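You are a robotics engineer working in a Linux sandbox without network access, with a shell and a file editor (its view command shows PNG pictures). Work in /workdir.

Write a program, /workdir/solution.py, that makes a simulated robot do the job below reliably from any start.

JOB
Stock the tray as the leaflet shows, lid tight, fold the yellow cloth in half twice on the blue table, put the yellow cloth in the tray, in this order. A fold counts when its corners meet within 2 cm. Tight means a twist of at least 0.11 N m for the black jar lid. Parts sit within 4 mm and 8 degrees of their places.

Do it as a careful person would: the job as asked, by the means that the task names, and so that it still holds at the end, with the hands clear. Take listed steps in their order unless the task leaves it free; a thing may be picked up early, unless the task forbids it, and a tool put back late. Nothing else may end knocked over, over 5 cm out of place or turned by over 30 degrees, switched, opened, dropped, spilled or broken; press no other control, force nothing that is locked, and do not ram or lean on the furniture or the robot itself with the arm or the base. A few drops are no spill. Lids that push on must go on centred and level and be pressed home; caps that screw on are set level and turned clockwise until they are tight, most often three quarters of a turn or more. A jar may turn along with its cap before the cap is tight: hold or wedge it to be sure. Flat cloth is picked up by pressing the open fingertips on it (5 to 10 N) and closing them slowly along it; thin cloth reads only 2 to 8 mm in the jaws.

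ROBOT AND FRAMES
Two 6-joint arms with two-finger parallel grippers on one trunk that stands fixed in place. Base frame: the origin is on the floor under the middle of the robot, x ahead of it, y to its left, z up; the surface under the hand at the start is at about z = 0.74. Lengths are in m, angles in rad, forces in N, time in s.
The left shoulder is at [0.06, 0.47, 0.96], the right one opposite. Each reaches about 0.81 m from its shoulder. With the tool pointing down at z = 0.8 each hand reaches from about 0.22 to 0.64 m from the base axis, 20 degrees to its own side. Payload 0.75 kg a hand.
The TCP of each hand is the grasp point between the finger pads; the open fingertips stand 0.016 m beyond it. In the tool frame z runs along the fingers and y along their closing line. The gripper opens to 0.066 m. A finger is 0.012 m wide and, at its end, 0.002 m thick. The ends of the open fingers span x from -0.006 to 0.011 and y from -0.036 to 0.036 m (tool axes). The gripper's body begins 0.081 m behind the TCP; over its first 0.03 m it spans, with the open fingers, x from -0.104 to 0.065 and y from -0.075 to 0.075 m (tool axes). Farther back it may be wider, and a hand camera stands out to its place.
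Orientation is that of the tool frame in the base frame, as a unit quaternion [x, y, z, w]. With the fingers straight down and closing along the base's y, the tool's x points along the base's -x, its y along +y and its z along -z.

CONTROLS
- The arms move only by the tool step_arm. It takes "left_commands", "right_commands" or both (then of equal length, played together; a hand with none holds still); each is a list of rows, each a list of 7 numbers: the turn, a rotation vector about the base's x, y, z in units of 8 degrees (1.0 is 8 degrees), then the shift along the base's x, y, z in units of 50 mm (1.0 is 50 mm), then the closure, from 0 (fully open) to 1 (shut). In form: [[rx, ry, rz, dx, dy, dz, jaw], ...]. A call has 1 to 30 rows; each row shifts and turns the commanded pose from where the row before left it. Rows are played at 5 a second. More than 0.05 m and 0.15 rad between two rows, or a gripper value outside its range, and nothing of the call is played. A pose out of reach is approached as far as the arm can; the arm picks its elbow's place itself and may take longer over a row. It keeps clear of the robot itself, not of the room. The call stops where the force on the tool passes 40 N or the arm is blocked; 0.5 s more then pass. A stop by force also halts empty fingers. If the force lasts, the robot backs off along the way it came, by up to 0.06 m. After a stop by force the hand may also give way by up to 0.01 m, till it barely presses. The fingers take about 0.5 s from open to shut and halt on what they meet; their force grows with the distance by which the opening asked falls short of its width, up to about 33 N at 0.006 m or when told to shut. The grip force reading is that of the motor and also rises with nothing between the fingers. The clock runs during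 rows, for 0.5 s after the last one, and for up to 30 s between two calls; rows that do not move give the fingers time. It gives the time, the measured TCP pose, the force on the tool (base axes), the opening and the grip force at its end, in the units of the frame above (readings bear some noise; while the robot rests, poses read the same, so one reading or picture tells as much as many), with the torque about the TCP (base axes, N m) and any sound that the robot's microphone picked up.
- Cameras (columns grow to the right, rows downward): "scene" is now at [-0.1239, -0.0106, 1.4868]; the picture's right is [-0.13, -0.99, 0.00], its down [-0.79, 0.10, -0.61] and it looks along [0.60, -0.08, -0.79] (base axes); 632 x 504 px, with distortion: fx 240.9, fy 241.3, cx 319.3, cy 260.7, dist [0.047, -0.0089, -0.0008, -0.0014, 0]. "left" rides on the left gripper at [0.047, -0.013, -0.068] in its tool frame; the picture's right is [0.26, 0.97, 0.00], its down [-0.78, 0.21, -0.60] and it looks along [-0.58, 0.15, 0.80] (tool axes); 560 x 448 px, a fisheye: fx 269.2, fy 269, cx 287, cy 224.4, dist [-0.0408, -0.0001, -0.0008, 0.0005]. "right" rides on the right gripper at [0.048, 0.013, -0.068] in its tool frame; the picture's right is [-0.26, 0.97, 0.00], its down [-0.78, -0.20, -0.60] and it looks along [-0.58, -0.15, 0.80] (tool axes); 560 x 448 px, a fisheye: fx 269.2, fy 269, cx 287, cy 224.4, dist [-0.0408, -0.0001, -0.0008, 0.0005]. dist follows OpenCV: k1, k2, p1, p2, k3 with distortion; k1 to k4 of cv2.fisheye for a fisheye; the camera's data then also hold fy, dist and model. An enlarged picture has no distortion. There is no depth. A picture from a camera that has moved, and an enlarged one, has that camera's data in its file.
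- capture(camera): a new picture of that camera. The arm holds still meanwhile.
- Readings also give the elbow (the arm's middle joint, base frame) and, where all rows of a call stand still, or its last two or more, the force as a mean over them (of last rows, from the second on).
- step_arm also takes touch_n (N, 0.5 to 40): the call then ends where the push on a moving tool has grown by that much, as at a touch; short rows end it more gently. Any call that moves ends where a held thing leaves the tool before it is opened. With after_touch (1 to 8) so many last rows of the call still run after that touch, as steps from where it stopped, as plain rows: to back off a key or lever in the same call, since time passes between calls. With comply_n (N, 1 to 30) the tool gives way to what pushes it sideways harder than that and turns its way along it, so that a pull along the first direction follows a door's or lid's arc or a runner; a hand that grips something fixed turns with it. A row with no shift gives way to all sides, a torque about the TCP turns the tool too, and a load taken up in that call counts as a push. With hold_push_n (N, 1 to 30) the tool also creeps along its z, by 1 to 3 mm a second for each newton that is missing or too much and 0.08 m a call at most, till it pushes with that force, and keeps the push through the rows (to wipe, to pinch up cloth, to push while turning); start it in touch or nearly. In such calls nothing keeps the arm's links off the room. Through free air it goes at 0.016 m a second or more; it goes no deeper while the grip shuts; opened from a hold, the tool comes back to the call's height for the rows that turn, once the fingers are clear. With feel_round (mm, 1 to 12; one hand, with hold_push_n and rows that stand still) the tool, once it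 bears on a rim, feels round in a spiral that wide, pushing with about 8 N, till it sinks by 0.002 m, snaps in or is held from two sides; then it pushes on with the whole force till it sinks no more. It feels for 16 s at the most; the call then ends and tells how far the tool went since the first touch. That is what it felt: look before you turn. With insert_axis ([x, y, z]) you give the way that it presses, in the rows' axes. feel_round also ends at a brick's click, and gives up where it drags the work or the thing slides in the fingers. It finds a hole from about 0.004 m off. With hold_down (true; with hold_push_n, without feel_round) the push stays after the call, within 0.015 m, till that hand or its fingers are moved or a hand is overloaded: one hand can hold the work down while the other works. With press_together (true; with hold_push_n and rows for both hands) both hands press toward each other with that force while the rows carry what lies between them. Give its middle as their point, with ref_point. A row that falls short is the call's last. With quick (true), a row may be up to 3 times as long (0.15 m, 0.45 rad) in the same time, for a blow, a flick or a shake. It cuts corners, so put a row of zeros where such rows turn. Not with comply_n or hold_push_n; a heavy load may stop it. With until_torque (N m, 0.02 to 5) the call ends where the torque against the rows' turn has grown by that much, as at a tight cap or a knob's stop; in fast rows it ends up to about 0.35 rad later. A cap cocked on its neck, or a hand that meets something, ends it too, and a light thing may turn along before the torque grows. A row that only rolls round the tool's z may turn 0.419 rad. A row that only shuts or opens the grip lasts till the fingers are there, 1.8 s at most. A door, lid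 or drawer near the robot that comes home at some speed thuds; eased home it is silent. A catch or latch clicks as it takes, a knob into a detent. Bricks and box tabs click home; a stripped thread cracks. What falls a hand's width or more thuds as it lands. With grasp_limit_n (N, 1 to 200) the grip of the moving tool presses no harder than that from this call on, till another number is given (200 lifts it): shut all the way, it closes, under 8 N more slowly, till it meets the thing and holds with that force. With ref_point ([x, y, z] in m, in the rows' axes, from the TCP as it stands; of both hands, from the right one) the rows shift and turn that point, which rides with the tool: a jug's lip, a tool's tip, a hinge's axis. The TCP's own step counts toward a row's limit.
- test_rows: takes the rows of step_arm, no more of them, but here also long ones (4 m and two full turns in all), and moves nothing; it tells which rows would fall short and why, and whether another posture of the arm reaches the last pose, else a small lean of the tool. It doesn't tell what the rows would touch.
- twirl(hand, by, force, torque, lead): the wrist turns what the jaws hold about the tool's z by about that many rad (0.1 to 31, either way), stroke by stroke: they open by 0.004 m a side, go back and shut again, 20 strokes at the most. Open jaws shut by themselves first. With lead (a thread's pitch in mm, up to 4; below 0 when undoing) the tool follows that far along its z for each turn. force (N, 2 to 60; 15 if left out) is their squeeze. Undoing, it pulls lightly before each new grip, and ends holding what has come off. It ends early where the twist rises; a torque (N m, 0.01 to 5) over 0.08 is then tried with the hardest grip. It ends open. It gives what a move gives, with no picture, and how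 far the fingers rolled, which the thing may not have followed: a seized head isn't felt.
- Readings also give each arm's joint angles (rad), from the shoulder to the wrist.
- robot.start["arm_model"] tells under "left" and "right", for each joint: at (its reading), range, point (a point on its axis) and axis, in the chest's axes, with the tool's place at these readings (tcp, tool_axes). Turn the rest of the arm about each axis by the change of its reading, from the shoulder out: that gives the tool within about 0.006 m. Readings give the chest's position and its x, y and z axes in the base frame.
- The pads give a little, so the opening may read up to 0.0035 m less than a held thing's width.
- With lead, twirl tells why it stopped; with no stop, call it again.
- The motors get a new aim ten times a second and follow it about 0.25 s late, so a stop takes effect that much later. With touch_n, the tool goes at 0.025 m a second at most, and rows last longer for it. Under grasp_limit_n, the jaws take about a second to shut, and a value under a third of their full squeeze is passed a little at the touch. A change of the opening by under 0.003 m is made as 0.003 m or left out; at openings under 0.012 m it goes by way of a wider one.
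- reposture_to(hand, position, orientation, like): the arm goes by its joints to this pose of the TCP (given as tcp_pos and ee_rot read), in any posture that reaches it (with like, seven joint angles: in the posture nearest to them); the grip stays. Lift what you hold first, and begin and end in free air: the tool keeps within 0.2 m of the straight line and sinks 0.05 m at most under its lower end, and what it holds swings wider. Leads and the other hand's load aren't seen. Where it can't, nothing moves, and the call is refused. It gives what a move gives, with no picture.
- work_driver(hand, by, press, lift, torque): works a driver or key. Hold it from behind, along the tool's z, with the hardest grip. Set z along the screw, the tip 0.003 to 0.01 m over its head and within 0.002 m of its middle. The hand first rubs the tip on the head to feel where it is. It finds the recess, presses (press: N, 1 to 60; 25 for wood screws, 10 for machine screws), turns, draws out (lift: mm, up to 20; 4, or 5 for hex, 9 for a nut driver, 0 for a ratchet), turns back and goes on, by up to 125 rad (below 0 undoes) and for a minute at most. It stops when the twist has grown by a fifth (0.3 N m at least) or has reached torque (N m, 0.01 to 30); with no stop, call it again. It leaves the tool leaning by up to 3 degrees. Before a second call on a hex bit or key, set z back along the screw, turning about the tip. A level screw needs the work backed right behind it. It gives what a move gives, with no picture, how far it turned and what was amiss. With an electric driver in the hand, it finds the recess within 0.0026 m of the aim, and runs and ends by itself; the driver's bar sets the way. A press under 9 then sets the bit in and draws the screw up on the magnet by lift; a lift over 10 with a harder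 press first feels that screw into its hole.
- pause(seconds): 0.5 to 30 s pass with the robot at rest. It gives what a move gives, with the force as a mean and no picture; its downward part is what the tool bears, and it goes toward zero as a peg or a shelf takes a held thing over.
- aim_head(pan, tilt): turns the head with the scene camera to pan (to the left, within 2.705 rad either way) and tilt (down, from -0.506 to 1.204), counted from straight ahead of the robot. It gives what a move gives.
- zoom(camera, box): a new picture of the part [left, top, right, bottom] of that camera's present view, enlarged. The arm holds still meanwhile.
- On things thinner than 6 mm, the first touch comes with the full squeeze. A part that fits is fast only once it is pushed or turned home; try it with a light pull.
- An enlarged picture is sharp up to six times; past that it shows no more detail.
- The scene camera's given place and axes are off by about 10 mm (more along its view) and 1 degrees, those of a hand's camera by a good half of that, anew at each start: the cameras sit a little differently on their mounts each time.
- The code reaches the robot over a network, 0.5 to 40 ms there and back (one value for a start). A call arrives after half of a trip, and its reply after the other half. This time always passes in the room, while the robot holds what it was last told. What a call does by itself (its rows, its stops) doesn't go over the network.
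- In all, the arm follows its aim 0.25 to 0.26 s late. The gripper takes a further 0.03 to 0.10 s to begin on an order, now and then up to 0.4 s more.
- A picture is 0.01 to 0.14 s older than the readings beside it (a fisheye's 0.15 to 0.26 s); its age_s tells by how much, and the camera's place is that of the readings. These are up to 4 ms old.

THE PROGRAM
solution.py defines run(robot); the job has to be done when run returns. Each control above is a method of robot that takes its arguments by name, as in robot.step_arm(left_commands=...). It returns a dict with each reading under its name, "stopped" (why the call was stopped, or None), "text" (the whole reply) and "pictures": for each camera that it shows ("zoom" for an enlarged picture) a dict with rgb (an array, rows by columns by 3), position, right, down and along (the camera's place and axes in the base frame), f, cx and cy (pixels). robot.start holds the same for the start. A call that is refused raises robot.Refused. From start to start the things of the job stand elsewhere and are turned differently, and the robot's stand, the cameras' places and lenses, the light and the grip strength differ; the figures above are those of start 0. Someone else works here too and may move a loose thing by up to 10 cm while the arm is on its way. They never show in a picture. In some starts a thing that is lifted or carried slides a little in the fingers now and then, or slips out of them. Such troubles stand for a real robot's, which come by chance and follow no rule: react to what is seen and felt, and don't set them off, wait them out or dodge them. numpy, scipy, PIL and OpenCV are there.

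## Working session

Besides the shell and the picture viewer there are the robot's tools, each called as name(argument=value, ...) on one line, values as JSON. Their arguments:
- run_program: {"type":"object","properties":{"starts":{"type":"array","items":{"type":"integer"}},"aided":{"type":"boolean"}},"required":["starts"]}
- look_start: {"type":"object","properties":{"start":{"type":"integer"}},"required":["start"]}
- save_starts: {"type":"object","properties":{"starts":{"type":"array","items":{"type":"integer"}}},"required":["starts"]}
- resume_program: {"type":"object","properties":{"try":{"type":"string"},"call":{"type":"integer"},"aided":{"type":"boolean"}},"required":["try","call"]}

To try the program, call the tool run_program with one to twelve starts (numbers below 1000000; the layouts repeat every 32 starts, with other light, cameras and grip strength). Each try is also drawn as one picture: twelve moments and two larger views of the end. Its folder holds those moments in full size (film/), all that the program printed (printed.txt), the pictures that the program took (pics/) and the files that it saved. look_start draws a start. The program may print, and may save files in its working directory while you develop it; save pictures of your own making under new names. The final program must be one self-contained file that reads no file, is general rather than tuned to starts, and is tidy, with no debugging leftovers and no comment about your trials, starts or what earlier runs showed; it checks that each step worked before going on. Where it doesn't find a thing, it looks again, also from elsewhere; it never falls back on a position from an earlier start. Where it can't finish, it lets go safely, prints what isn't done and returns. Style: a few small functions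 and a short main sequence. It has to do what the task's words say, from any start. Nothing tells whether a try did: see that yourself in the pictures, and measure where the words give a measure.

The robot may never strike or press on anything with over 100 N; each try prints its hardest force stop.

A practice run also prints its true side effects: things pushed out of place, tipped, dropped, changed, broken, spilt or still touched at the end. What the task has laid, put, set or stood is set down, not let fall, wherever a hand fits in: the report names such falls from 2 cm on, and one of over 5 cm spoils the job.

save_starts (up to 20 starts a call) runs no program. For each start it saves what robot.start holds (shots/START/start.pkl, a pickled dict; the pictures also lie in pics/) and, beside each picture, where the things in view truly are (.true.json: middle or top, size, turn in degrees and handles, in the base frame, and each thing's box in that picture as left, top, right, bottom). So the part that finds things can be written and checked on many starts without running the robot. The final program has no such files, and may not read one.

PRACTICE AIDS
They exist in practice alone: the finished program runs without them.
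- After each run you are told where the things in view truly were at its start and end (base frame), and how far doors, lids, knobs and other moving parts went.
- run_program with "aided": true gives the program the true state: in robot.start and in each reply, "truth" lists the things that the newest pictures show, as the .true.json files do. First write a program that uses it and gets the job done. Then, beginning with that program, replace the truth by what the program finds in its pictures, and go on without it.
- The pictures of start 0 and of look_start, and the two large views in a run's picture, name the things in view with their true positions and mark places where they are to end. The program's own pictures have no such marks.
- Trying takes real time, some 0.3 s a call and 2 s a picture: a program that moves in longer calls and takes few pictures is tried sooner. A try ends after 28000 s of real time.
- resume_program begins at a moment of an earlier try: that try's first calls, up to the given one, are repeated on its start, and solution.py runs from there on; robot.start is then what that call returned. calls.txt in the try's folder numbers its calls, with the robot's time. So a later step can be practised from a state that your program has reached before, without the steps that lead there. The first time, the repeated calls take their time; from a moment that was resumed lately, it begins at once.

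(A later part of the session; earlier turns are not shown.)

run_program(starts=[324,325,328,329,330,333,339,347,348,349,350,351])

```text
start 324: the program ran to its end; ended at 1480 s after 947 calls; force stops 0; side effects: none; picture: runs/048_start324/film.png
truly, at the start (base frame, m): white tester jar middle [0.551, -0.107, 0.766], turned 162.0 degrees; tester spray middle [0.302, 0.171, 0.779], turned -117.0 degrees; orange roll-on middle [0.328, 0.053, 0.775], turned 97.0 degrees; massage stick middle [0.358, -0.083, 0.749], turned -127.0 degrees; black jar lid middle [0.455, 0.05, 0.747], turned 119.0 degrees; yellow cloth middle [0.563, 0.324, 0.756], its own corners [[0.498, 0.278, 0.741], [0.511, 0.428, 0.742], [0.619, 0.298, 0.756], [0.587, 0.2, 0.741]], 31% lying open; blue table top [0.546, 0.018, 0.74], turned 90.0 degrees; tray top [0.416, -0.282, 0.746], turned -90.0 degrees; wooden tray middle [0.45, -0.282, 0.755], turned -90.0 degrees
truly, at the end (base frame, m): white tester jar middle [0.57, -0.201, 0.776], turned -76.0 degrees; tester spray middle [0.572, -0.27, 0.789], turned -115.0 degrees; orange roll-on middle [0.572, -0.323, 0.785], turned 82.0 degrees; massage stick middle [0.573, -0.372, 0.794], turned -14.0 degrees; black jar lid middle [0.57, -0.201, 0.799], turned 67.0 degrees; yellow cloth middle [0.419, -0.285, 0.751], its own corners [[0.469, -0.193, 0.764], [0.465, -0.196, 0.752], [0.479, -0.194, 0.753], [0.485, -0.203, 0.747]], 26% lying open; blue table top [0.546, 0.018, 0.74], turned 90.0 degrees; tray top [0.418, -0.282, 0.746], turned -89.0 degrees; spray carton middle [0.346, -0.56, 0.756], turned -6.0 degrees; soap middle [0.461, -0.56, 0.75], turned -6.0 degrees; wooden tray middle [0.452, -0.282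, 0.755], turned -89.0 degrees; red coupling middle [0.516, 0.572, 0.748], turned 90.0 degrees; balm tin middle [0.551, -0.565, 0.749], turned -90.0 degrees; gift box inner wall middle [0.446, -0.673, 0.741], turned to -0.0 degrees (shut 90.0, open 0.0); blue coupling middle [0.461, 0.672, 0.748], turned 90.0 degrees; gift box right front ear middle [0.325, -0.726, 0.741], turned to -0.0 degrees (shut 90.0, open 0.0)
truly, parts that move: gift box inner wall turns from 90 (shut) to 0 (open) degrees: -0 at the start, -0 to -0 on the way, -0 at the end; gift box right front ear turns from 90 (shut) to 0 (open) degrees: -0 at the start, -0 to -0 on the way, -0 at the end; gift box wall top turns from 90 (shut) to 0 (open) degrees: -0 at the start, -0 to -0 on the way, -0 at the end; gift box front wall turns from 90 (shut) to 0 (open) degrees: -0 at the start, -0 to -0 on the way, -0 at the end; gift box left front ear turns from 90 (shut) to 0 (open) degrees: -0 at the start, -0 to -0 on the way, -0 at the end
The corners of the first fold seem about 17 mm apart.
The corners of the second fold seem about 21 mm apart.
The corners of the first fold seem about 18 mm apart.
The corners of the second fold seem about 19 mm apart.
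The cloth is in the tray.

start 325: the program ran to its end; ended at 909 s after 683 calls; force stops 0; side effects: none; picture: runs/048_start325/film.png
truly, at the start (base frame, m): white tester jar middle [0.507, 0.015, 0.766], turned 103.0 degrees; tester spray middle [0.508, 0.206, 0.779], turned -122.0 degrees; orange roll-on middle [0.418, -0.022, 0.775], turned 173.0 degrees; massage stick middle [0.405, 0.033, 0.749], turned -100.0 degrees; black jar lid middle [0.341, 0.144, 0.747], turned -73.0 degrees; yellow cloth middle [0.584, 0.425, 0.758], its own corners [[0.573, 0.35, 0.741], [0.493, 0.452, 0.766], [0.609, 0.419, 0.78], [0.707, 0.35, 0.742]], 26% lying open; blue table top [0.546, 0.118, 0.74], turned 90.0 degrees; tray top [0.416, -0.182, 0.746], turned -90.0 degrees; red coupling middle [0.516, 0.672, 0.748], turned 90.0 degrees; wooden tray middle [0.45, -0.182, 0.755], turned -90.0 degrees; yellow plug middle [0.624, 0.673, 0.746], turned 90.0 degrees
truly, at the end (base frame, m): white tester jar middle [0.568, -0.102, 0.776], turned -110.0 degrees; tester spray middle [0.569, -0.171, 0.789], turned -180.0 degrees; orange roll-on middle [0.571, -0.223, 0.785], turned 158.0 degrees; massage stick middle [0.571, -0.273, 0.794], turned -15.0 degrees; black jar lid middle [0.568, -0.102, 0.799], turned -129.0 degrees; yellow cloth middle [0.403, -0.168, 0.751], its own corners [[0.449, -0.071, 0.756], [0.459, -0.097, 0.753], [0.463, -0.073, 0.747], [0.456, -0.071, 0.748]], 27% lying open; blue table top [0.546, 0.118, 0.74], turned 90.0 degrees; tray top [0.416, -0.184, 0.746], turned -89.0 degrees; spray carton middle [0.346, -0.46, 0.756], turned -6.0 degrees; soap middle [0.461, -0.46, 0.75], turned -6.0 degrees; gift box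 right front ear middle [0.326, -0.626, 0.741], turned to -0.0 degrees (shut 90.0, open 0.0); gift box inner wall middle [0.446, -0.573, 0.741], turned to -0.0 degrees (shut 90.0, open 0.0); gift box wall top middle [0.446, -0.6, 0.741], turned to -0.0 degrees (shut 90.0, open 0.0); gift box front wall middle [0.446, -0.627, 0.741], turned to -0.0 degrees (shut 90.0, open 0.0); balm tin middle [0.551, -0.465, 0.749], turned -90.0 degrees; gift box right side middle [0.326, -0.723, 0.741], turned to 0.0 degrees (shut 90.0, open 0.0)
truly, parts that move: gift box right front ear turns from 90 (shut) to 0 (open) degrees: -0 at the start, -0 to -0 on the way, -0 at the end; gift box inner wall turns from 90 (shut) to 0 (open) degrees: -0 at the start, -0 to -0 on the way, -0 at the end; gift box wall top turns from 90 (shut) to 0 (open) degrees: -0 at the start, -0 to -0 on the way, -0 at the end; gift box front wall turns from 90 (shut) to 0 (open) degrees: -0 at the start, -0 to -0 on the way, -0 at the end; gift box right side turns from 90 (shut) to 0 (open) degrees: 0 at the start, 0 to 0 on the way, 0 at the end; gift box left front ear turns from 90 (shut) to 0 (open) degrees: -0 at the start, -0 to -0 on the way, -0 at the end
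The corners of the first fold seem about 17 mm apart.
The corners of the second fold seem about 16 mm apart.
The cloth is in the tray.

start 328: the program ran to its end; ended at 1558 s after 1069 calls; force stops 0; side effects: none; picture: runs/048_start328/film.png
truly, at the start (base frame, m): white tester jar middle [0.502, 0.214, 0.766], turned 130.0 degrees; tester spray middle [0.611, 0.081, 0.779], turned 102.0 degrees; orange roll-on middle [0.343, 0.042, 0.775], turned -9.0 degrees; massage stick middle [0.431, 0.026, 0.749], turned -119.0 degrees; black jar lid middle [0.538, 0.003, 0.747], turned -108.0 degrees; yellow cloth middle [0.587, 0.379, 0.758], its own corners [[0.549, 0.308, 0.741], [0.5, 0.455, 0.741], [0.643, 0.381, 0.771], [0.644, 0.257, 0.741]], 30% lying open; blue table top [0.596, 0.068, 0.74], turned 90.0 degrees; tray top [0.466, -0.232, 0.746], turned -90.0 degrees; wooden tray middle [0.5, -0.232, 0.755], turned -90.0 degrees; red coupling middle [0.566, 0.622, 0.748], turned 90.0 degrees
truly, at the end (base frame, m): white tester jar middle [0.615, -0.153, 0.776], turned -91.0 degrees; tester spray middle [0.616, -0.224, 0.789], turned 72.0 degrees; orange roll-on middle [0.615, -0.277, 0.785], turned -25.0 degrees; massage stick middle [0.616, -0.326, 0.794], turned -40.0 degrees; black jar lid middle [0.615, -0.153, 0.799], turned -113.0 degrees; yellow cloth middle [0.495, 0.106, 0.742], its own corners [[0.333, 0.257, 0.741], [0.647, 0.268, 0.741], [0.655, -0.042, 0.743], [0.346, -0.051, 0.741]], 97% lying open; blue table top [0.596, 0.068, 0.74], turned 90.0 degrees; tray top [0.461, -0.235, 0.746], turned -89.0 degrees; spray carton middle [0.396, -0.51, 0.756], turned -6.0 degrees; soap middle [0.511, -0.51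, 0.75], turned -6.0 degrees; gift box right front ear middle [0.375, -0.676, 0.741], turned to -0.0 degrees (shut 90.0, open 0.0); gift box inner wall middle [0.496, -0.623, 0.741], turned to -0.0 degrees (shut 90.0, open 0.0); gift box wall top middle [0.496, -0.65, 0.741], turned to -0.0 degrees (shut 90.0, open 0.0); balm tin middle [0.601, -0.515, 0.749], turned -90.0 degrees; gift box front wall middle [0.496, -0.678, 0.741], turned to -0.0 degrees (shut 90.0, open 0.0); red coupling middle [0.566, 0.622, 0.748], turned 90.0 degrees
truly, parts that move: gift box right front ear turns from 90 (shut) to 0 (open) degrees: -0 at the start, -0 to -0 on the way, -0 at the end; gift box inner wall turns from 90 (shut) to 0 (open) degrees: -0 at the start, -0 to -0 on the way, -0 at the end; gift box wall top turns from 90 (shut) to 0 (open) degrees: -0 at the start, -0 to -0 on the way, -0 at the end; gift box front wall turns from 90 (shut) to 0 (open) degrees: -0 at the start, -0 to -0 on the way, -0 at the end; gift box left front ear turns from 90 (shut) to 0 (open) degrees: -0 at the start, -0 to -0 on the way, -0 at the end
The corners of the first fold seem about 17 mm apart.
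The corners of the second fold seem about 25 mm apart.
Stopped: the cloth could not be spread out. Not done: fold the cloth and put it in the tray

start 329: the program ran to its end; ended at 1184 s after 808 calls; force stops 0; side effects: none; picture: runs/048_start329/film.png
truly, at the start (base frame, m): white tester jar middle [0.433, 0.077, 0.766], turned -57.0 degrees; tester spray middle [0.511, -0.054, 0.779], turned 33.0 degrees; orange roll-on middle [0.507, 0.097, 0.775], turned 170.0 degrees; massage stick middle [0.355, -0.115, 0.749], turned -87.0 degrees; black jar lid middle [0.35, -0.015, 0.747], turned -45.0 degrees; yellow cloth middle [0.519, 0.363, 0.757], its own corners [[0.469, 0.302, 0.741], [0.438, 0.446, 0.742], [0.581, 0.344, 0.768], [0.581, 0.221, 0.741]], 32% lying open; blue table top [0.546, 0.018, 0.74], turned 90.0 degrees; tray top [0.416, -0.282, 0.746], turned -90.0 degrees; wooden tray middle [0.45, -0.282, 0.755], turned -90.0 degrees
truly, at the end (base frame, m): white tester jar middle [0.571, -0.2, 0.776], turned 133.0 degrees; tester spray middle [0.57, -0.272, 0.789], turned 2.0 degrees; orange roll-on middle [0.571, -0.325, 0.785], turned 140.0 degrees; massage stick middle [0.569, -0.374, 0.794], turned -14.0 degrees; black jar lid middle [0.571, -0.2, 0.799], turned -90.0 degrees; yellow cloth middle [0.403, -0.284, 0.752], its own corners [[0.478, -0.199, 0.747], [0.474, -0.21, 0.756], [0.468, -0.205, 0.753], [0.459, -0.204, 0.758]], 25% lying open; blue table top [0.546, 0.018, 0.74], turned 90.0 degrees; tray top [0.416, -0.281, 0.746], turned -90.0 degrees; spray carton middle [0.346, -0.56, 0.756], turned -6.0 degrees; soap middle [0.461, -0.56, 0.75], turned -6.0 degrees; wooden tray middle [0.45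, -0.281, 0.755], turned -90.0 degrees; red coupling middle [0.516, 0.572, 0.748], turned 90.0 degrees; gift box inner wall middle [0.446, -0.673, 0.741], turned to -0.0 degrees (shut 90.0, open 0.0); balm tin middle [0.551, -0.565, 0.749], turned -90.0 degrees; blue coupling middle [0.461, 0.672, 0.748], turned 90.0 degrees; gift box right front ear middle [0.325, -0.726, 0.741], turned to -0.0 degrees (shut 90.0, open 0.0)
truly, parts that move: gift box inner wall turns from 90 (shut) to 0 (open) degrees: -0 at the start, -0 to -0 on the way, -0 at the end; gift box right front ear turns from 90 (shut) to 0 (open) degrees: -0 at the start, -0 to -0 on the way, -0 at the end; gift box wall top turns from 90 (shut) to 0 (open) degrees: -0 at the start, -0 to -0 on the way, -0 at the end; gift box front wall turns from 90 (shut) to 0 (open) degrees: -0 at the start, -0 to -0 on the way, -0 at the end; gift box left front ear turns from 90 (shut) to 0 (open) degrees: -0 at the start, -0 to -0 on the way, -0 at the end
The corners of the first fold seem about 21 mm apart.
The corners of the first fold seem about 22 mm apart.
The corners of the first fold seem about 18 mm apart.
The corners of the second fold seem about 19 mm apart.
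The cloth is in the tray.

start 330: the program ran to its end; ended at 1354 s after 898 calls; force stops 0; side effects: none; picture: runs/048_start330/film.png
truly, at the start (base frame, m): white tester jar middle [0.53, 0.08, 0.766], turned -144.0 degrees; tester spray middle [0.336, 0.063, 0.779], turned -10.0 degrees; orange roll-on middle [0.479, 0.159, 0.775], turned -95.0 degrees; massage stick middle [0.374, -0.119, 0.749], turned -88.0 degrees; black jar lid middle [0.42, 0.078, 0.747], turned 63.0 degrees; yellow cloth middle [0.557, 0.35, 0.758], its own corners [[0.497, 0.296, 0.741], [0.508, 0.428, 0.767], [0.593, 0.324, 0.776], [0.591, 0.228, 0.742]], 26% lying open; blue table top [0.546, 0.018, 0.74], turned 90.0 degrees; tray top [0.416, -0.282, 0.746], turned -90.0 degrees; wooden tray middle [0.45, -0.282, 0.755], turned -90.0 degrees
truly, at the end (base frame, m): white tester jar middle [0.563, -0.206, 0.776], turned -24.0 degrees; tester spray middle [0.564, -0.275, 0.789], turned -55.0 degrees; orange roll-on middle [0.565, -0.328, 0.785], turned -125.0 degrees; massage stick middle [0.564, -0.376, 0.794], turned -14.0 degrees; black jar lid middle [0.563, -0.206, 0.799], turned -43.0 degrees; yellow cloth middle [0.435, 0.039, 0.744], its own corners [[0.59, 0.112, 0.742], [0.276, 0.11, 0.743], [0.292, 0.116, 0.753], [0.587, 0.091, 0.743]], 48% lying open; blue table top [0.546, 0.018, 0.74], turned 90.0 degrees; tray top [0.41, -0.285, 0.746], turned -90.0 degrees; spray carton middle [0.346, -0.56, 0.756], turned -6.0 degrees; soap middle [0.461, -0.56, 0.75], turned -6.0 degrees; wooden tray middle [0.444, -0.285, 0.755], turned -90.0 degrees; red coupling middle [0.516, 0.572, 0.748], turned 90.0 degrees; gift box inner wall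 middle [0.446, -0.673, 0.741], turned to -0.0 degrees (shut 90.0, open 0.0); balm tin middle [0.551, -0.565, 0.749], turned -90.0 degrees; blue coupling middle [0.461, 0.672, 0.748], turned 90.0 degrees; gift box right front ear middle [0.325, -0.726, 0.741], turned to -0.0 degrees (shut 90.0, open 0.0)
truly, parts that move: gift box inner wall turns from 90 (shut) to 0 (open) degrees: -0 at the start, -0 to -0 on the way, -0 at the end; gift box right front ear turns from 90 (shut) to 0 (open) degrees: -0 at the start, -0 to -0 on the way, -0 at the end; gift box wall top turns from 90 (shut) to 0 (open) degrees: -0 at the start, -0 to -0 on the way, -0 at the end; gift box front wall turns from 90 (shut) to 0 (open) degrees: -0 at the start, -0 to -0 on the way, -0 at the end; gift box left front ear turns from 90 (shut) to 0 (open) degrees: -0 at the start, -0 to -0 on the way, -0 at the end
The corners of the first fold seem about 15 mm apart.
Beginning the cloth again: the cloth could not be lifted along its middle.
The corners of the first fold seem about 20 mm apart.
Stopped: the cloth could not be lifted along its middle. Not done: fold the cloth and put it in the tray

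start 333: the program ran to its end; ended at 1558 s after 998 calls; force stops 0; side effects: none; picture: runs/048_start333/film.png
truly, at the start (base frame, m): white tester jar middle [0.518, 0.048, 0.766], turned 12.0 degrees; tester spray middle [0.498, -0.118, 0.779], turned -117.0 degrees; orange roll-on middle [0.366, -0.017, 0.775], turned 150.0 degrees; massage stick middle [0.49, -0.044, 0.749], turned -61.0 degrees; black jar lid middle [0.293, -0.068, 0.747], turned -70.0 degrees; yellow cloth middle [0.565, 0.259, 0.759], its own corners [[0.509, 0.194, 0.741], [0.493, 0.339, 0.741], [0.626, 0.24, 0.756], [0.58, 0.129, 0.742]], 29% lying open; blue table top [0.546, 0.018, 0.74], turned 90.0 degrees; tray top [0.416, -0.282, 0.746], turned -90.0 degrees; wooden tray middle [0.45, -0.282, 0.755], turned -90.0 degrees
truly, at the end (base frame, m): white tester jar middle [0.564, -0.202, 0.776], turned -140.0 degrees; tester spray middle [0.566, -0.273, 0.789], turned -147.0 degrees; orange roll-on middle [0.566, -0.325, 0.785], turned 150.0 degrees; massage stick middle [0.568, -0.374, 0.794], turned -15.0 degrees; black jar lid middle [0.564, -0.202, 0.799], turned -107.0 degrees; yellow cloth middle [0.397, -0.286, 0.752], its own corners [[0.47, -0.209, 0.755], [0.47, -0.204, 0.748], [0.473, -0.206, 0.747], [0.443, -0.208, 0.756]], 25% lying open; blue table top [0.546, 0.018, 0.74], turned 90.0 degrees; tray top [0.412, -0.285, 0.746], turned -89.0 degrees; spray carton middle [0.346, -0.56, 0.756], turned -6.0 degrees; soap middle [0.461, -0.56, 0.75], turned -6.0 degrees; wooden tray middle [0.446, -0.285, 0.755], turned -89.0 degrees; red coupling middle [0.516, 0.572, 0.748], turned 90.0 degrees; gift box inner wall middle [0.446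, -0.673, 0.741], turned to -0.0 degrees (shut 90.0, open 0.0); balm tin middle [0.551, -0.565, 0.749], turned -90.0 degrees; gift box right front ear middle [0.326, -0.726, 0.741], turned to -0.0 degrees (shut 90.0, open 0.0); blue coupling middle [0.461, 0.672, 0.748], turned 90.0 degrees
truly, parts that move: gift box inner wall turns from 90 (shut) to 0 (open) degrees: -0 at the start, -0 to -0 on the way, -0 at the end; gift box right front ear turns from 90 (shut) to 0 (open) degrees: -0 at the start, -0 to -0 on the way, -0 at the end; gift box wall top turns from 90 (shut) to 0 (open) degrees: -0 at the start, -0 to -0 on the way, -0 at the end; gift box left front ear turns from 90 (shut) to 0 (open) degrees: -0 at the start, -0 to -0 on the way, -0 at the end; gift box front wall turns from 90 (shut) to 0 (open) degrees: -0 at the start, -0 to -0 on the way, -0 at the end
The corners of the first fold seem about 16 mm apart.
The corners of the second fold seem about 39 mm apart.
The corners of the first fold seem about 18 mm apart.
The corners of the second fold seem about 55 mm apart.
The corners of the first fold seem about 21 mm apart.
The corners of the second fold seem about 20 mm apart.
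The cloth is in the tray.

start 339: the program ran to its end; ended at 1007 s after 698 calls; force stops 0; side effects: none; picture: runs/048_start339/film.png
truly, at the start (base frame, m): white tester jar middle [0.483, 0.062, 0.766], turned -27.0 degrees; tester spray middle [0.29, 0.131, 0.779], turned -52.0 degrees; orange roll-on middle [0.425, 0.106, 0.775], turned 142.0 degrees; massage stick middle [0.501, -0.01, 0.749], turned -110.0 degrees; black jar lid middle [0.419, 0.208, 0.747], turned 124.0 degrees; yellow cloth middle [0.532, 0.38, 0.759], its own corners [[0.508, 0.302, 0.741], [0.423, 0.427, 0.742], [0.548, 0.379, 0.788], [0.635, 0.287, 0.741]], 30% lying open; blue table top [0.546, 0.068, 0.74], turned 90.0 degrees; tray top [0.416, -0.232, 0.746], turned -90.0 degrees; wooden tray middle [0.45, -0.232, 0.755], turned -90.0 degrees; red coupling middle [0.516, 0.622, 0.748], turned 90.0 degrees
truly, at the end (base frame, m): white tester jar middle [0.569, -0.158, 0.776], turned 161.0 degrees; tester spray middle [0.568, -0.228, 0.789], turned -102.0 degrees; orange roll-on middle [0.568, -0.28, 0.785], turned 142.0 degrees; massage stick middle [0.567, -0.33, 0.794], turned -45.0 degrees; black jar lid middle [0.569, -0.158, 0.799], turned 49.0 degrees; yellow cloth middle [0.393, -0.227, 0.751], its own corners [[0.473, -0.154, 0.754], [0.471, -0.179, 0.762], [0.476, -0.155, 0.749], [0.473, -0.155, 0.75]], 25% lying open; blue table top [0.546, 0.068, 0.74], turned 90.0 degrees; tray top [0.414, -0.236, 0.746], turned -91.0 degrees; spray carton middle [0.346, -0.51, 0.756], turned -6.0 degrees; soap middle [0.461, -0.51, 0.75], turned -6.0 degrees; gift box inner wall middle [0.446, -0.623, 0.741], turned to -0.0 degrees (shut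 90.0, open 0.0); gift box right front ear middle [0.325, -0.676, 0.741], turned to -0.0 degrees (shut 90.0, open 0.0); balm tin middle [0.551, -0.515, 0.749], turned -90.0 degrees; gift box wall top middle [0.446, -0.65, 0.741], turned to -0.0 degrees (shut 90.0, open 0.0); wooden tray middle [0.448, -0.236, 0.755], turned -91.0 degrees; gift box front wall middle [0.446, -0.678, 0.741], turned to -0.0 degrees (shut 90.0, open 0.0)
truly, parts that move: gift box right front ear turns from 90 (shut) to 0 (open) degrees: -0 at the start, -0 to -0 on the way, -0 at the end; gift box inner wall turns from 90 (shut) to 0 (open) degrees: -0 at the start, -0 to -0 on the way, -0 at the end; gift box wall top turns from 90 (shut) to 0 (open) degrees: -0 at the start, -0 to -0 on the way, -0 at the end; gift box front wall turns from 90 (shut) to 0 (open) degrees: -0 at the start, -0 to -0 on the way, -0 at the end; gift box left front ear turns from 90 (shut) to 0 (open) degrees: -0 at the start, -0 to -0 on the way, -0 at the end
The corners of the first fold seem about 16 mm apart.
The corners of the second fold seem about 17 mm apart.
The cloth is in the tray.

start 347: the program ran to its end; ended at 1320 s after 905 calls; force stops 0; side effects: none; picture: runs/048_start347/film.png
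truly, at the start (base frame, m): white tester jar middle [0.384, 0.052, 0.766], turned -50.0 degrees; tester spray middle [0.569, 0.072, 0.779], turned 177.0 degrees; orange roll-on middle [0.526, -0.001, 0.775], turned -77.0 degrees; massage stick middle [0.359, -0.033, 0.749], turned -114.0 degrees; black jar lid middle [0.302, 0.192, 0.747], turned -166.0 degrees; yellow cloth middle [0.563, 0.347, 0.759], its own corners [[0.53, 0.283, 0.741], [0.473, 0.414, 0.762], [0.609, 0.356, 0.784], [0.671, 0.239, 0.741]], 32% lying open; blue table top [0.546, 0.018, 0.74], turned 90.0 degrees; tray top [0.416, -0.282, 0.746], turned -90.0 degrees; wooden tray middle [0.45, -0.282, 0.755], turned -90.0 degrees
truly, at the end (base frame, m): white tester jar middle [0.567, -0.203, 0.776], turned -167.0 degrees; tester spray middle [0.568, -0.272, 0.789], turned 88.0 degrees; orange roll-on middle [0.567, -0.325, 0.785], turned -79.0 degrees; massage stick middle [0.568, -0.374, 0.794], turned -13.0 degrees; black jar lid middle [0.567, -0.203, 0.799], turned 132.0 degrees; yellow cloth middle [0.42, -0.273, 0.752], its own corners [[0.457, -0.176, 0.762], [0.465, -0.178, 0.747], [0.489, -0.185, 0.754], [0.468, -0.197, 0.763]], 26% lying open; blue table top [0.546, 0.018, 0.74], turned 90.0 degrees; tray top [0.413, -0.283, 0.746], turned -90.0 degrees; spray carton middle [0.346, -0.56, 0.756], turned -6.0 degrees; soap middle [0.461, -0.56, 0.75], turned -6.0 degrees; wooden tray middle [0.447, -0.283, 0.755], turned -90.0 degrees; red coupling middle [0.516, 0.572, 0.748], turned 90.0 degrees; balm tin middle [0.551, -0.565, 0.749], turned -90.0 degrees; gift box inner wall middle [0.446, -0.673, 0.741], turned to -0.0 degrees (shut 90.0, open 0.0); blue coupling middle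 [0.461, 0.672, 0.748], turned 90.0 degrees; gift box right front ear middle [0.325, -0.726, 0.741], turned to -0.0 degrees (shut 90.0, open 0.0)
truly, parts that move: gift box inner wall turns from 90 (shut) to 0 (open) degrees: -0 at the start, -0 to -0 on the way, -0 at the end; gift box right front ear turns from 90 (shut) to 0 (open) degrees: -0 at the start, -0 to -0 on the way, -0 at the end; gift box wall top turns from 90 (shut) to 0 (open) degrees: -0 at the start, -0 to -0 on the way, -0 at the end; gift box front wall turns from 90 (shut) to 0 (open) degrees: -0 at the start, -0 to -0 on the way, -0 at the end; gift box left front ear turns from 90 (shut) to 0 (open) degrees: -0 at the start, -0 to -0 on the way, -0 at the end
The corners of the first fold seem about 17 mm apart.
The corners of the second fold seem about 33 mm apart.
The corners of the first fold seem about 19 mm apart.
The corners of the second fold seem about 29 mm apart.
The cloth is in the tray. Not done: its corners may be over 2 cm apart.

start 348: the program ran to its end; ended at 1597 s after 1002 calls; force stops 0; side effects: none; picture: runs/048_start348/film.png
truly, at the start (base frame, m): white tester jar middle [0.449, -0.001, 0.766], turned -36.0 degrees; tester spray middle [0.545, 0.019, 0.779], turned -60.0 degrees; orange roll-on middle [0.346, 0.172, 0.775], turned 111.0 degrees; massage stick middle [0.352, -0.075, 0.749], turned -115.0 degrees; black jar lid middle [0.643, 0.101, 0.747], turned 75.0 degrees; yellow cloth middle [0.49, 0.308, 0.756], its own corners [[0.457, 0.234, 0.741], [0.393, 0.344, 0.767], [0.536, 0.298, 0.769], [0.586, 0.191, 0.741]], 31% lying open; blue table top [0.546, 0.018, 0.74], turned 90.0 degrees; tray top [0.416,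 -0.282, 0.746], turned -90.0 degrees; wooden tray middle [0.45, -0.282, 0.755], turned -90.0 degrees
truly, at the end (base frame, m): white tester jar middle [0.567, -0.203, 0.776], turned 92.0 degrees; tester spray middle [0.568, -0.272, 0.789], turned -45.0 degrees; orange roll-on middle [0.568, -0.326, 0.785], turned 112.0 degrees; massage stick middle [0.568, -0.375, 0.794], turned -15.0 degrees; black jar lid middle [0.567, -0.203, 0.799], turned 90.0 degrees; yellow cloth middle [0.404, -0.285, 0.753], its own corners [[0.471, -0.207, 0.762], [0.463, -0.21, 0.75], [0.475, -0.2, 0.751], [0.428, -0.234, 0.756]], 25% lying open; blue table top [0.546, 0.018, 0.74], turned 90.0 degrees; tray top [0.414, -0.283, 0.746], turned -90.0 degrees; spray carton middle [0.346, -0.56, 0.756], turned -6.0 degrees; soap middle [0.461, -0.56, 0.75], turned -6.0 degrees; wooden tray middle [0.448, -0.283, 0.755], turned -90.0 degrees; red coupling middle [0.516, 0.572, 0.748], turned 90.0 degrees; gift box inner wall middle [0.446, -0.673, 0.741], turned to -0.0 degrees (shut 90.0, open 0.0); balm tin middle [0.551, -0.565, 0.749], turned -90.0 degrees; gift box right front ear middle [0.325, -0.726, 0.741], turned to -0.0 degrees (shut 90.0, open 0.0); blue coupling middle [0.461, 0.672, 0.748], turned 90.0 degrees
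truly, parts that move: gift box inner wall turns from 90 (shut) to 0 (open) degrees: -0 at the start, -0 to -0 on the way, -0 at the end; gift box right front ear turns from 90 (shut) to 0 (open) degrees: -0 at the start, -0 to -0 on the way, -0 at the end; gift box wall top turns from 90 (shut) to 0 (open) degrees: -0 at the start, -0 to -0 on the way, -0 at the end; gift box front wall turns from 90 (shut) to 0 (open) degrees: -0 at the start, -0 to -0 on the way, -0 at the end; gift box left front ear turns from 90 (shut) to 0 (open) degrees: -0 at the start, -0 to -0 on the way, -0 at the end
The corners of the first fold seem about 28 mm apart.
The corners of the first fold seem about 20 mm apart.
The corners of the second fold seem about 27 mm apart.
The corners of the first fold seem about 20 mm apart.
The corners of the second fold seem about 22 mm apart.
The cloth is in the tray. Not done: its corners may be over 2 cm apart.

start 349: the program ran to its end; ended at 1370 s after 919 calls; force stops 0; side effects: none; picture: runs/048_start349/film.png
truly, at the start (base frame, m): white tester jar middle [0.489, -0.107, 0.766], turned -71.0 degrees; tester spray middle [0.487, 0.057, 0.779], turned 71.0 degrees; orange roll-on middle [0.604, 0.045, 0.775], turned -89.0 degrees; massage stick middle [0.384, -0.12, 0.749], turned -73.0 degrees; black jar lid middle [0.325, 0.052, 0.747], turned -62.0 degrees; yellow cloth middle [0.567, 0.266, 0.757], its own corners [[0.554, 0.187, 0.741], [0.49, 0.304, 0.766], [0.61, 0.26, 0.773], [0.685, 0.167, 0.741]], 29% lying open; blue table top [0.546, 0.018, 0.74], turned 90.0 degrees; tray top [0.416, -0.282, 0.746], turned -90.0 degrees; wooden tray middle [0.45, -0.282, 0.755], turned -90.0 degrees
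truly, at the end (base frame, m): white tester jar middle [0.555, -0.209, 0.776], turned 121.0 degrees; tester spray middle [0.557, -0.278, 0.789], turned 78.0 degrees; orange roll-on middle [0.556, -0.331, 0.785], turned -167.0 degrees; massage stick middle [0.555, -0.381, 0.794], turned -15.0 degrees; black jar lid middle [0.555, -0.209, 0.799], turned -82.0 degrees; yellow cloth middle [0.392, -0.287, 0.751], its own corners [[0.457, -0.2, 0.751], [0.451, -0.202, 0.757], [0.458, -0.21, 0.769], [0.463, -0.22, 0.755]], 25% lying open; blue table top [0.546, 0.018, 0.74], turned 90.0 degrees; tray top [0.402, -0.288, 0.746], turned -90.0 degrees; spray carton middle [0.346, -0.56, 0.756], turned -6.0 degrees; soap middle [0.461, -0.56, 0.75], turned -6.0 degrees; wooden tray middle [0.436, -0.288, 0.755], turned -90.0 degrees; red coupling middle [0.516, 0.572, 0.748], turned 90.0 degrees; gift box inner wall middle [0.446, -0.673, 0.741], turned to -0.0 degrees (shut 90.0, open 0.0); balm tin middle [0.551, -0.565, 0.749], turned -90.0 degrees; blue coupling middle [0.461, 0.672, 0.748], turned 90.0 degrees; gift box right front ear middle [0.325, -0.726, 0.741], turned to -0.0 degrees (shut 90.0, open 0.0)
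truly, parts that move: gift box inner wall turns from 90 (shut) to 0 (open) degrees: -0 at the start, -0 to -0 on the way, -0 at the end; gift box right front ear turns from 90 (shut) to 0 (open) degrees: -0 at the start, -0 to -0 on the way, -0 at the end; gift box wall top turns from 90 (shut) to 0 (open) degrees: -0 at the start, -0 to -0 on the way, -0 at the end; gift box front wall turns from 90 (shut) to 0 (open) degrees: -0 at the start, -0 to -0 on the way, -0 at the end; gift box left front ear turns from 90 (shut) to 0 (open) degrees: -0 at the start, -0 to -0 on the way, -0 at the end
The corners of the first fold seem about 23 mm apart.
The corners of the first fold seem about 22 mm apart.
The corners of the first fold seem about 19 mm apart.
The corners of the second fold seem about 21 mm apart.
The cloth is in the tray. Not done: its corners may be over 2 cm apart.

start 350: the program ran to its end; ended at 1548 s after 1091 calls; force stops 0; side effects: none; picture: runs/048_start350/film.png
truly, at the start (base frame, m): white tester jar middle [0.561, 0.021, 0.766], turned 1.0 degrees; tester spray middle [0.514, -0.098, 0.779], turned -96.0 degrees; orange roll-on middle [0.291, 0.155, 0.775], turned -163.0 degrees; massage stick middle [0.395, -0.104, 0.749], turned -65.0 degrees; black jar lid middle [0.448, 0.041, 0.747], turned -157.0 degrees; yellow cloth middle [0.503, 0.327, 0.757], its own corners [[0.486, 0.253, 0.741], [0.395, 0.379, 0.747], [0.551, 0.339, 0.757], [0.619, 0.23, 0.742]], 31% lying open; blue table top [0.546, 0.018, 0.74], turned 90.0 degrees; tray top [0.416, -0.282, 0.746], turned -90.0 degrees; wooden tray middle [0.45, -0.282, 0.755], turned -90.0 degrees; tray leaflet middle [0.723, -0.214, 0.873], turned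 -91.0 degrees
truly, at the end (base frame, m): white tester jar middle [0.567, -0.203, 0.776], turned -6.0 degrees; tester spray middle [0.568, -0.272, 0.789], turned -125.0 degrees; orange roll-on middle [0.57, -0.324, 0.785], turned -177.0 degrees; massage stick middle [0.571, -0.373, 0.794], turned -16.0 degrees; black jar lid middle [0.567, -0.203, 0.799], turned 179.0 degrees; yellow cloth middle [0.398, 0.015, 0.756], its own corners [[0.413, 0.045, 0.742], [0.377, 0.11, 0.752], [0.379, 0.092, 0.752], [0.394, -0.022, 0.749]], 23% lying open; blue table top [0.546, 0.018, 0.74], turned 90.0 degrees; tray top [0.415, -0.285, 0.746], turned -88.0 degrees; spray carton middle [0.346, -0.56, 0.756], turned -6.0 degrees; soap middle [0.461, -0.56, 0.75], turned -6.0 degrees; wooden tray middle [0.449, -0.285, 0.755], turned -88.0 degrees; red coupling middle [0.516, 0.572, 0.748], turned 90.0 degrees; blue coupling middle [0.461, 0.672, 0.748], turned 90.0 degrees; gift box inner wall middle [0.446, -0.673, 0.741], turned to -0.0 degrees (shut 90.0, open 0.0); balm tin middle [0.551, -0.565, 0.749], turned -90.0 degrees; gift box right front ear middle [0.325, -0.726, 0.741], turned to -0.0 degrees (shut 90.0, open 0.0)
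truly, parts that move: gift box inner wall turns from 90 (shut) to 0 (open) degrees: -0 at the start, -0 to -0 on the way, -0 at the end; gift box right front ear turns from 90 (shut) to 0 (open) degrees: -0 at the start, -0 to -0 on the way, -0 at the end; gift box wall top turns from 90 (shut) to 0 (open) degrees: -0 at the start, -0 to -0 on the way, -0 at the end; gift box front wall turns from 90 (shut) to 0 (open) degrees: -0 at the start, -0 to -0 on the way, -0 at the end; gift box left front ear turns from 90 (shut) to 0 (open) degrees: -0 at the start, -0 to -0 on the way, -0 at the end
The corners of the first fold seem about 32 mm apart.
Stopped: the cloth could not be spread out. Not done: fold the cloth and put it in the tray

start 351: the program ran to its end; ended at 1272 s after 849 calls; force stops 0; side effects: none; picture: runs/048_start351/film.png
truly, at the start (base frame, m): white tester jar middle [0.549, -0.058, 0.766], turned -163.0 degrees; tester spray middle [0.471, -0.009, 0.779], turned 64.0 degrees; orange roll-on middle [0.474, -0.12, 0.775], turned -160.0 degrees; massage stick middle [0.385, -0.015, 0.749], turned -116.0 degrees; black jar lid middle [0.403, 0.111, 0.747], turned -34.0 degrees; yellow cloth middle [0.513, 0.307, 0.759], its own corners [[0.45, 0.249, 0.741], [0.477, 0.397, 0.743], [0.538, 0.306, 0.795], [0.555, 0.2, 0.742]], 28% lying open; blue table top [0.546, 0.018, 0.74], turned 90.0 degrees; tray top [0.416, -0.282, 0.746], turned -90.0 degrees; wooden tray middle [0.45, -0.282, 0.755], turned -90.0 degrees
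truly, at the end (base frame, m): white tester jar middle [0.563, -0.205, 0.776], turned -56.0 degrees; tester spray middle [0.565, -0.274, 0.789], turned 48.0 degrees; orange roll-on middle [0.565, -0.327, 0.785], turned -160.0 degrees; massage stick middle [0.566, -0.376, 0.794], turned -13.0 degrees; black jar lid middle [0.563, -0.205, 0.799], turned -105.0 degrees; yellow cloth middle [0.411, -0.28, 0.751], its own corners [[0.466, -0.194, 0.762], [0.445, -0.19, 0.754], [0.475, -0.192, 0.759], [0.482, -0.204, 0.755]], 27% lying open; blue table top [0.546, 0.018, 0.74], turned 90.0 degrees; tray top [0.41, -0.285, 0.746], turned -90.0 degrees; spray carton middle [0.346, -0.56, 0.756], turned -6.0 degrees; soap middle [0.461, -0.56, 0.75], turned -6.0 degrees; wooden tray middle [0.444, -0.285, 0.755], turned -90.0 degrees; red coupling middle [0.516, 0.572, 0.748], turned 90.0 degrees; balm tin middle [0.551, -0.565, 0.749], turned -90.0 degrees; gift box inner wall middle [0.446, -0.673, 0.741], turned to -0.0 degrees (shut 90.0, open 0.0); blue coupling middle [0.461, 0.672, 0.748], turned 90.0 degrees; gift box right front ear middle [0.325, -0.726, 0.741], turned to -0.0 degrees (shut 90.0, open 0.0)
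truly, parts that move: gift box inner wall turns from 90 (shut) to 0 (open) degrees: -0 at the start, -0 to -0 on the way, -0 at the end; gift box right front ear turns from 90 (shut) to 0 (open) degrees: -0 at the start, -0 to -0 on the way, -0 at the end; gift box wall top turns from 90 (shut) to 0 (open) degrees: -0 at the start, -0 to -0 on the way, -0 at the end; gift box front wall turns from 90 (shut) to 0 (open) degrees: -0 at the start, -0 to -0 on the way, -0 at the end; gift box left front ear turns from 90 (shut) to 0 (open) degrees: -0 at the start, -0 to -0 on the way, -0 at the end
The corners of the first fold seem about 16 mm apart.
The corners of the second fold seem about 27 mm apart.
The corners of the first fold seem about 18 mm apart.
The corners of the second fold seem about 23 mm apart.
The cloth is in the tray. Not done: its corners may be over 2 cm apart.
```

```bash
cd /workdir; cat > dev/end48.py <<'E'
import numpy as np, itertools
C={324:[[0.469,-0.193,0.764],[0.465,-0.196,0.752],[0.479,-0.194,0.753],[0.485,-0.203,0.747]],
325:[[0.449,-0.071,0.756],[0.459,-0.097,0.753],[0.463,-0.073,0.747],[0.456,-0.071,0.748]],
329:[[0.478,-0.199,0.747],[0.474,-0.21,0.756],[0.468,-0.205,0.753],[0.459,-0.204,0.758]],
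333:[[0.47,-0.209,0.755],[0.47,-0.204,0.748],[0.473,-0.206,0.747],[0.443,-0.208,0.756]],
339:[[0.473,-0.154,0.754],[0.471,-0.179,0.762],[0.476,-0.155,0.749],[0.473,-0.155,0.75]],
347:[[0.457,-0.176,0.762],[0.465,-0.178,0.747],[0.489,-0.185,0.754],[0.468,-0.197,0.763]],
348:[[0.471,-0.207,0.762],[0.463,-0.21,0.75],[0.475,-0.2,0.751],[0.428,-0.234,0.756]],
349:[[0.457,-0.2,0.751],[0.451,-0.202,0.757],[0.458,-0.21,0.769],[0.463,-0.22,0.755]],
351:[[0.466,-0.194,0.762],[0.445,-0.19,0.754],[0.475,-0.192,0.759],[0.482,-0.204,0.755]]}
for s,c in C.items():
    c=np.array(c)*1000; d=lambda i,j,k=3:round(np.linalg.norm((c[i]-c[j])[:k]))
    P=((0,1),(1,2),(2,3),(3,0),(0,2),(1,3))
    o=np.argsort(c[:,2])
    print(s,'3d',[d(*p) for p in P],'xy',[d(*p,2) for p in P],'from mean',round(np.linalg.norm(c-c.mean(0),axis=1).max()),'by height',[(int(k),*np.round(c[k]-c[o[0]]).astype(int).tolist()) for k in o])
E
python3 dev/end48.py; for s in 324 325 328 330 350; do stat -c '%y' runs/048_start$s/printed.txt; done; ls runs/048_start324 runs/048_start324/film; ls runs/048_start324/pics | wc -l
```

```text
324 3d [13, 14, 12, 25, 15, 22] xy [5, 14, 11, 19, 10, 21] from mean 14 by height [(3, 0, 0, 0), (1, -20, 7, 5), (2, -6, 9, 6), (0, -16, 10, 17)]
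325 3d [28, 25, 7, 11, 17, 27] xy [28, 24, 7, 7, 14, 26] from mean 19 by height [(2, 0, 0, 0), (3, -7, 2, 1), (1, -4, -24, 6), (0, -14, 2, 9)]
329 3d [15, 8, 10, 23, 13, 16] xy [12, 8, 9, 20, 12, 16] from mean 12 by height [(0, 0, 0, 0), (2, -10, -6, 6), (1, -4, -11, 9), (3, -19, -5, 11)]
333 3d [9, 4, 31, 27, 9, 28] xy [5, 4, 30, 27, 4, 27] from mean 22 by height [(2, 0, 0, 0), (1, -3, 2, 1), (0, -3, -3, 8), (3, -30, -2, 9)]
339 3d [26, 28, 3, 4, 6, 27] xy [25, 25, 3, 1, 3, 24] from mean 20 by height [(2, 0, 0, 0), (3, -3, 0, 1), (0, -3, 1, 5), (1, -5, -24, 13)]
347 3d [17, 26, 26, 24, 34, 25] xy [8, 25, 24, 24, 33, 19] from mean 19 by height [(1, 0, 0, 0), (2, 24, -7, 7), (0, -8, 2, 15), (3, 3, -19, 16)]
348 3d [15, 16, 58, 51, 14, 43] xy [9, 16, 58, 51, 8, 42] from mean 38 by height [(1, 0, 0, 0), (2, 12, 10, 1), (3, -35, -24, 6), (0, 8, 3, 12)]
349 3d [9, 16, 18, 21, 21, 22] xy [6, 11, 11, 21, 10, 22] from mean 14 by height [(0, 0, 0, 0), (3, 6, -20, 4), (1, -6, -2, 6), (2, 1, -10, 18)]
351 3d [23, 30, 14, 20, 10, 40] xy [21, 30, 14, 19, 9, 40] from mean 23 by height [(1, 0, 0, 0), (3, 37, -14, 1), (2, 30, -2, 5), (0, 21, -4, 8)]
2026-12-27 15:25:15.351266304 +0000
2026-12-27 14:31:55.519131341 +0000
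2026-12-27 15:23:05.519302013 +0000
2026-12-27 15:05:53.023217279 +0000
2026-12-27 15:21:56.760865193 +0000
runs/048_start324:
calls.txt
film
film.png
pics
printed.txt
solution.py

runs/048_start324/film:
00_0s.png
01_37s.png
02_83s.png
03_134s.png
04_214s.png
05_338s.png
06_476s.png
07_628s.png
08_782s.png
09_975s.png
10_1210s.png
11_1480s.png
246
```

```bash
cd /workdir; grep -n "PATIENCE" -r src | head -20; wc -l src/*.py solution.py; ls runs | tail -15
```

```text
src/90_main.py:20:        if mismatch(outline) > limit and bench.time < PATIENCE:
src/90_main.py:34:            if mismatch(stow(bench, folded), 1) > limit + 0.012 and bench.time < PATIENCE:
src/90_main.py:39:            if bench.time > PATIENCE:
src/85_handling.py:3:PATIENCE = 1200  # the robot's time after which a fold is not opened again; spreading ends a quarter later
src/85_handling.py:366:    while bench.time < 1.25 * PATIENCE:
    94 src/10_geometry.py
   145 src/20_view.py
   258 src/30_arm.py
    80 src/40_tray.py
   145 src/50_parts.py
   213 src/60_bench.py
   310 src/70_stock.py
   131 src/80_cloth.py
   494 src/85_handling.py
    63 src/90_main.py
  1893 solution.py
  3826 total
047_start30
047_start82
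047_start87
048_start324
048_start325
048_start328
048_start329
048_start330
048_start333
048_start339
048_start347
048_start348
048_start349
048_start350
048_start351
```

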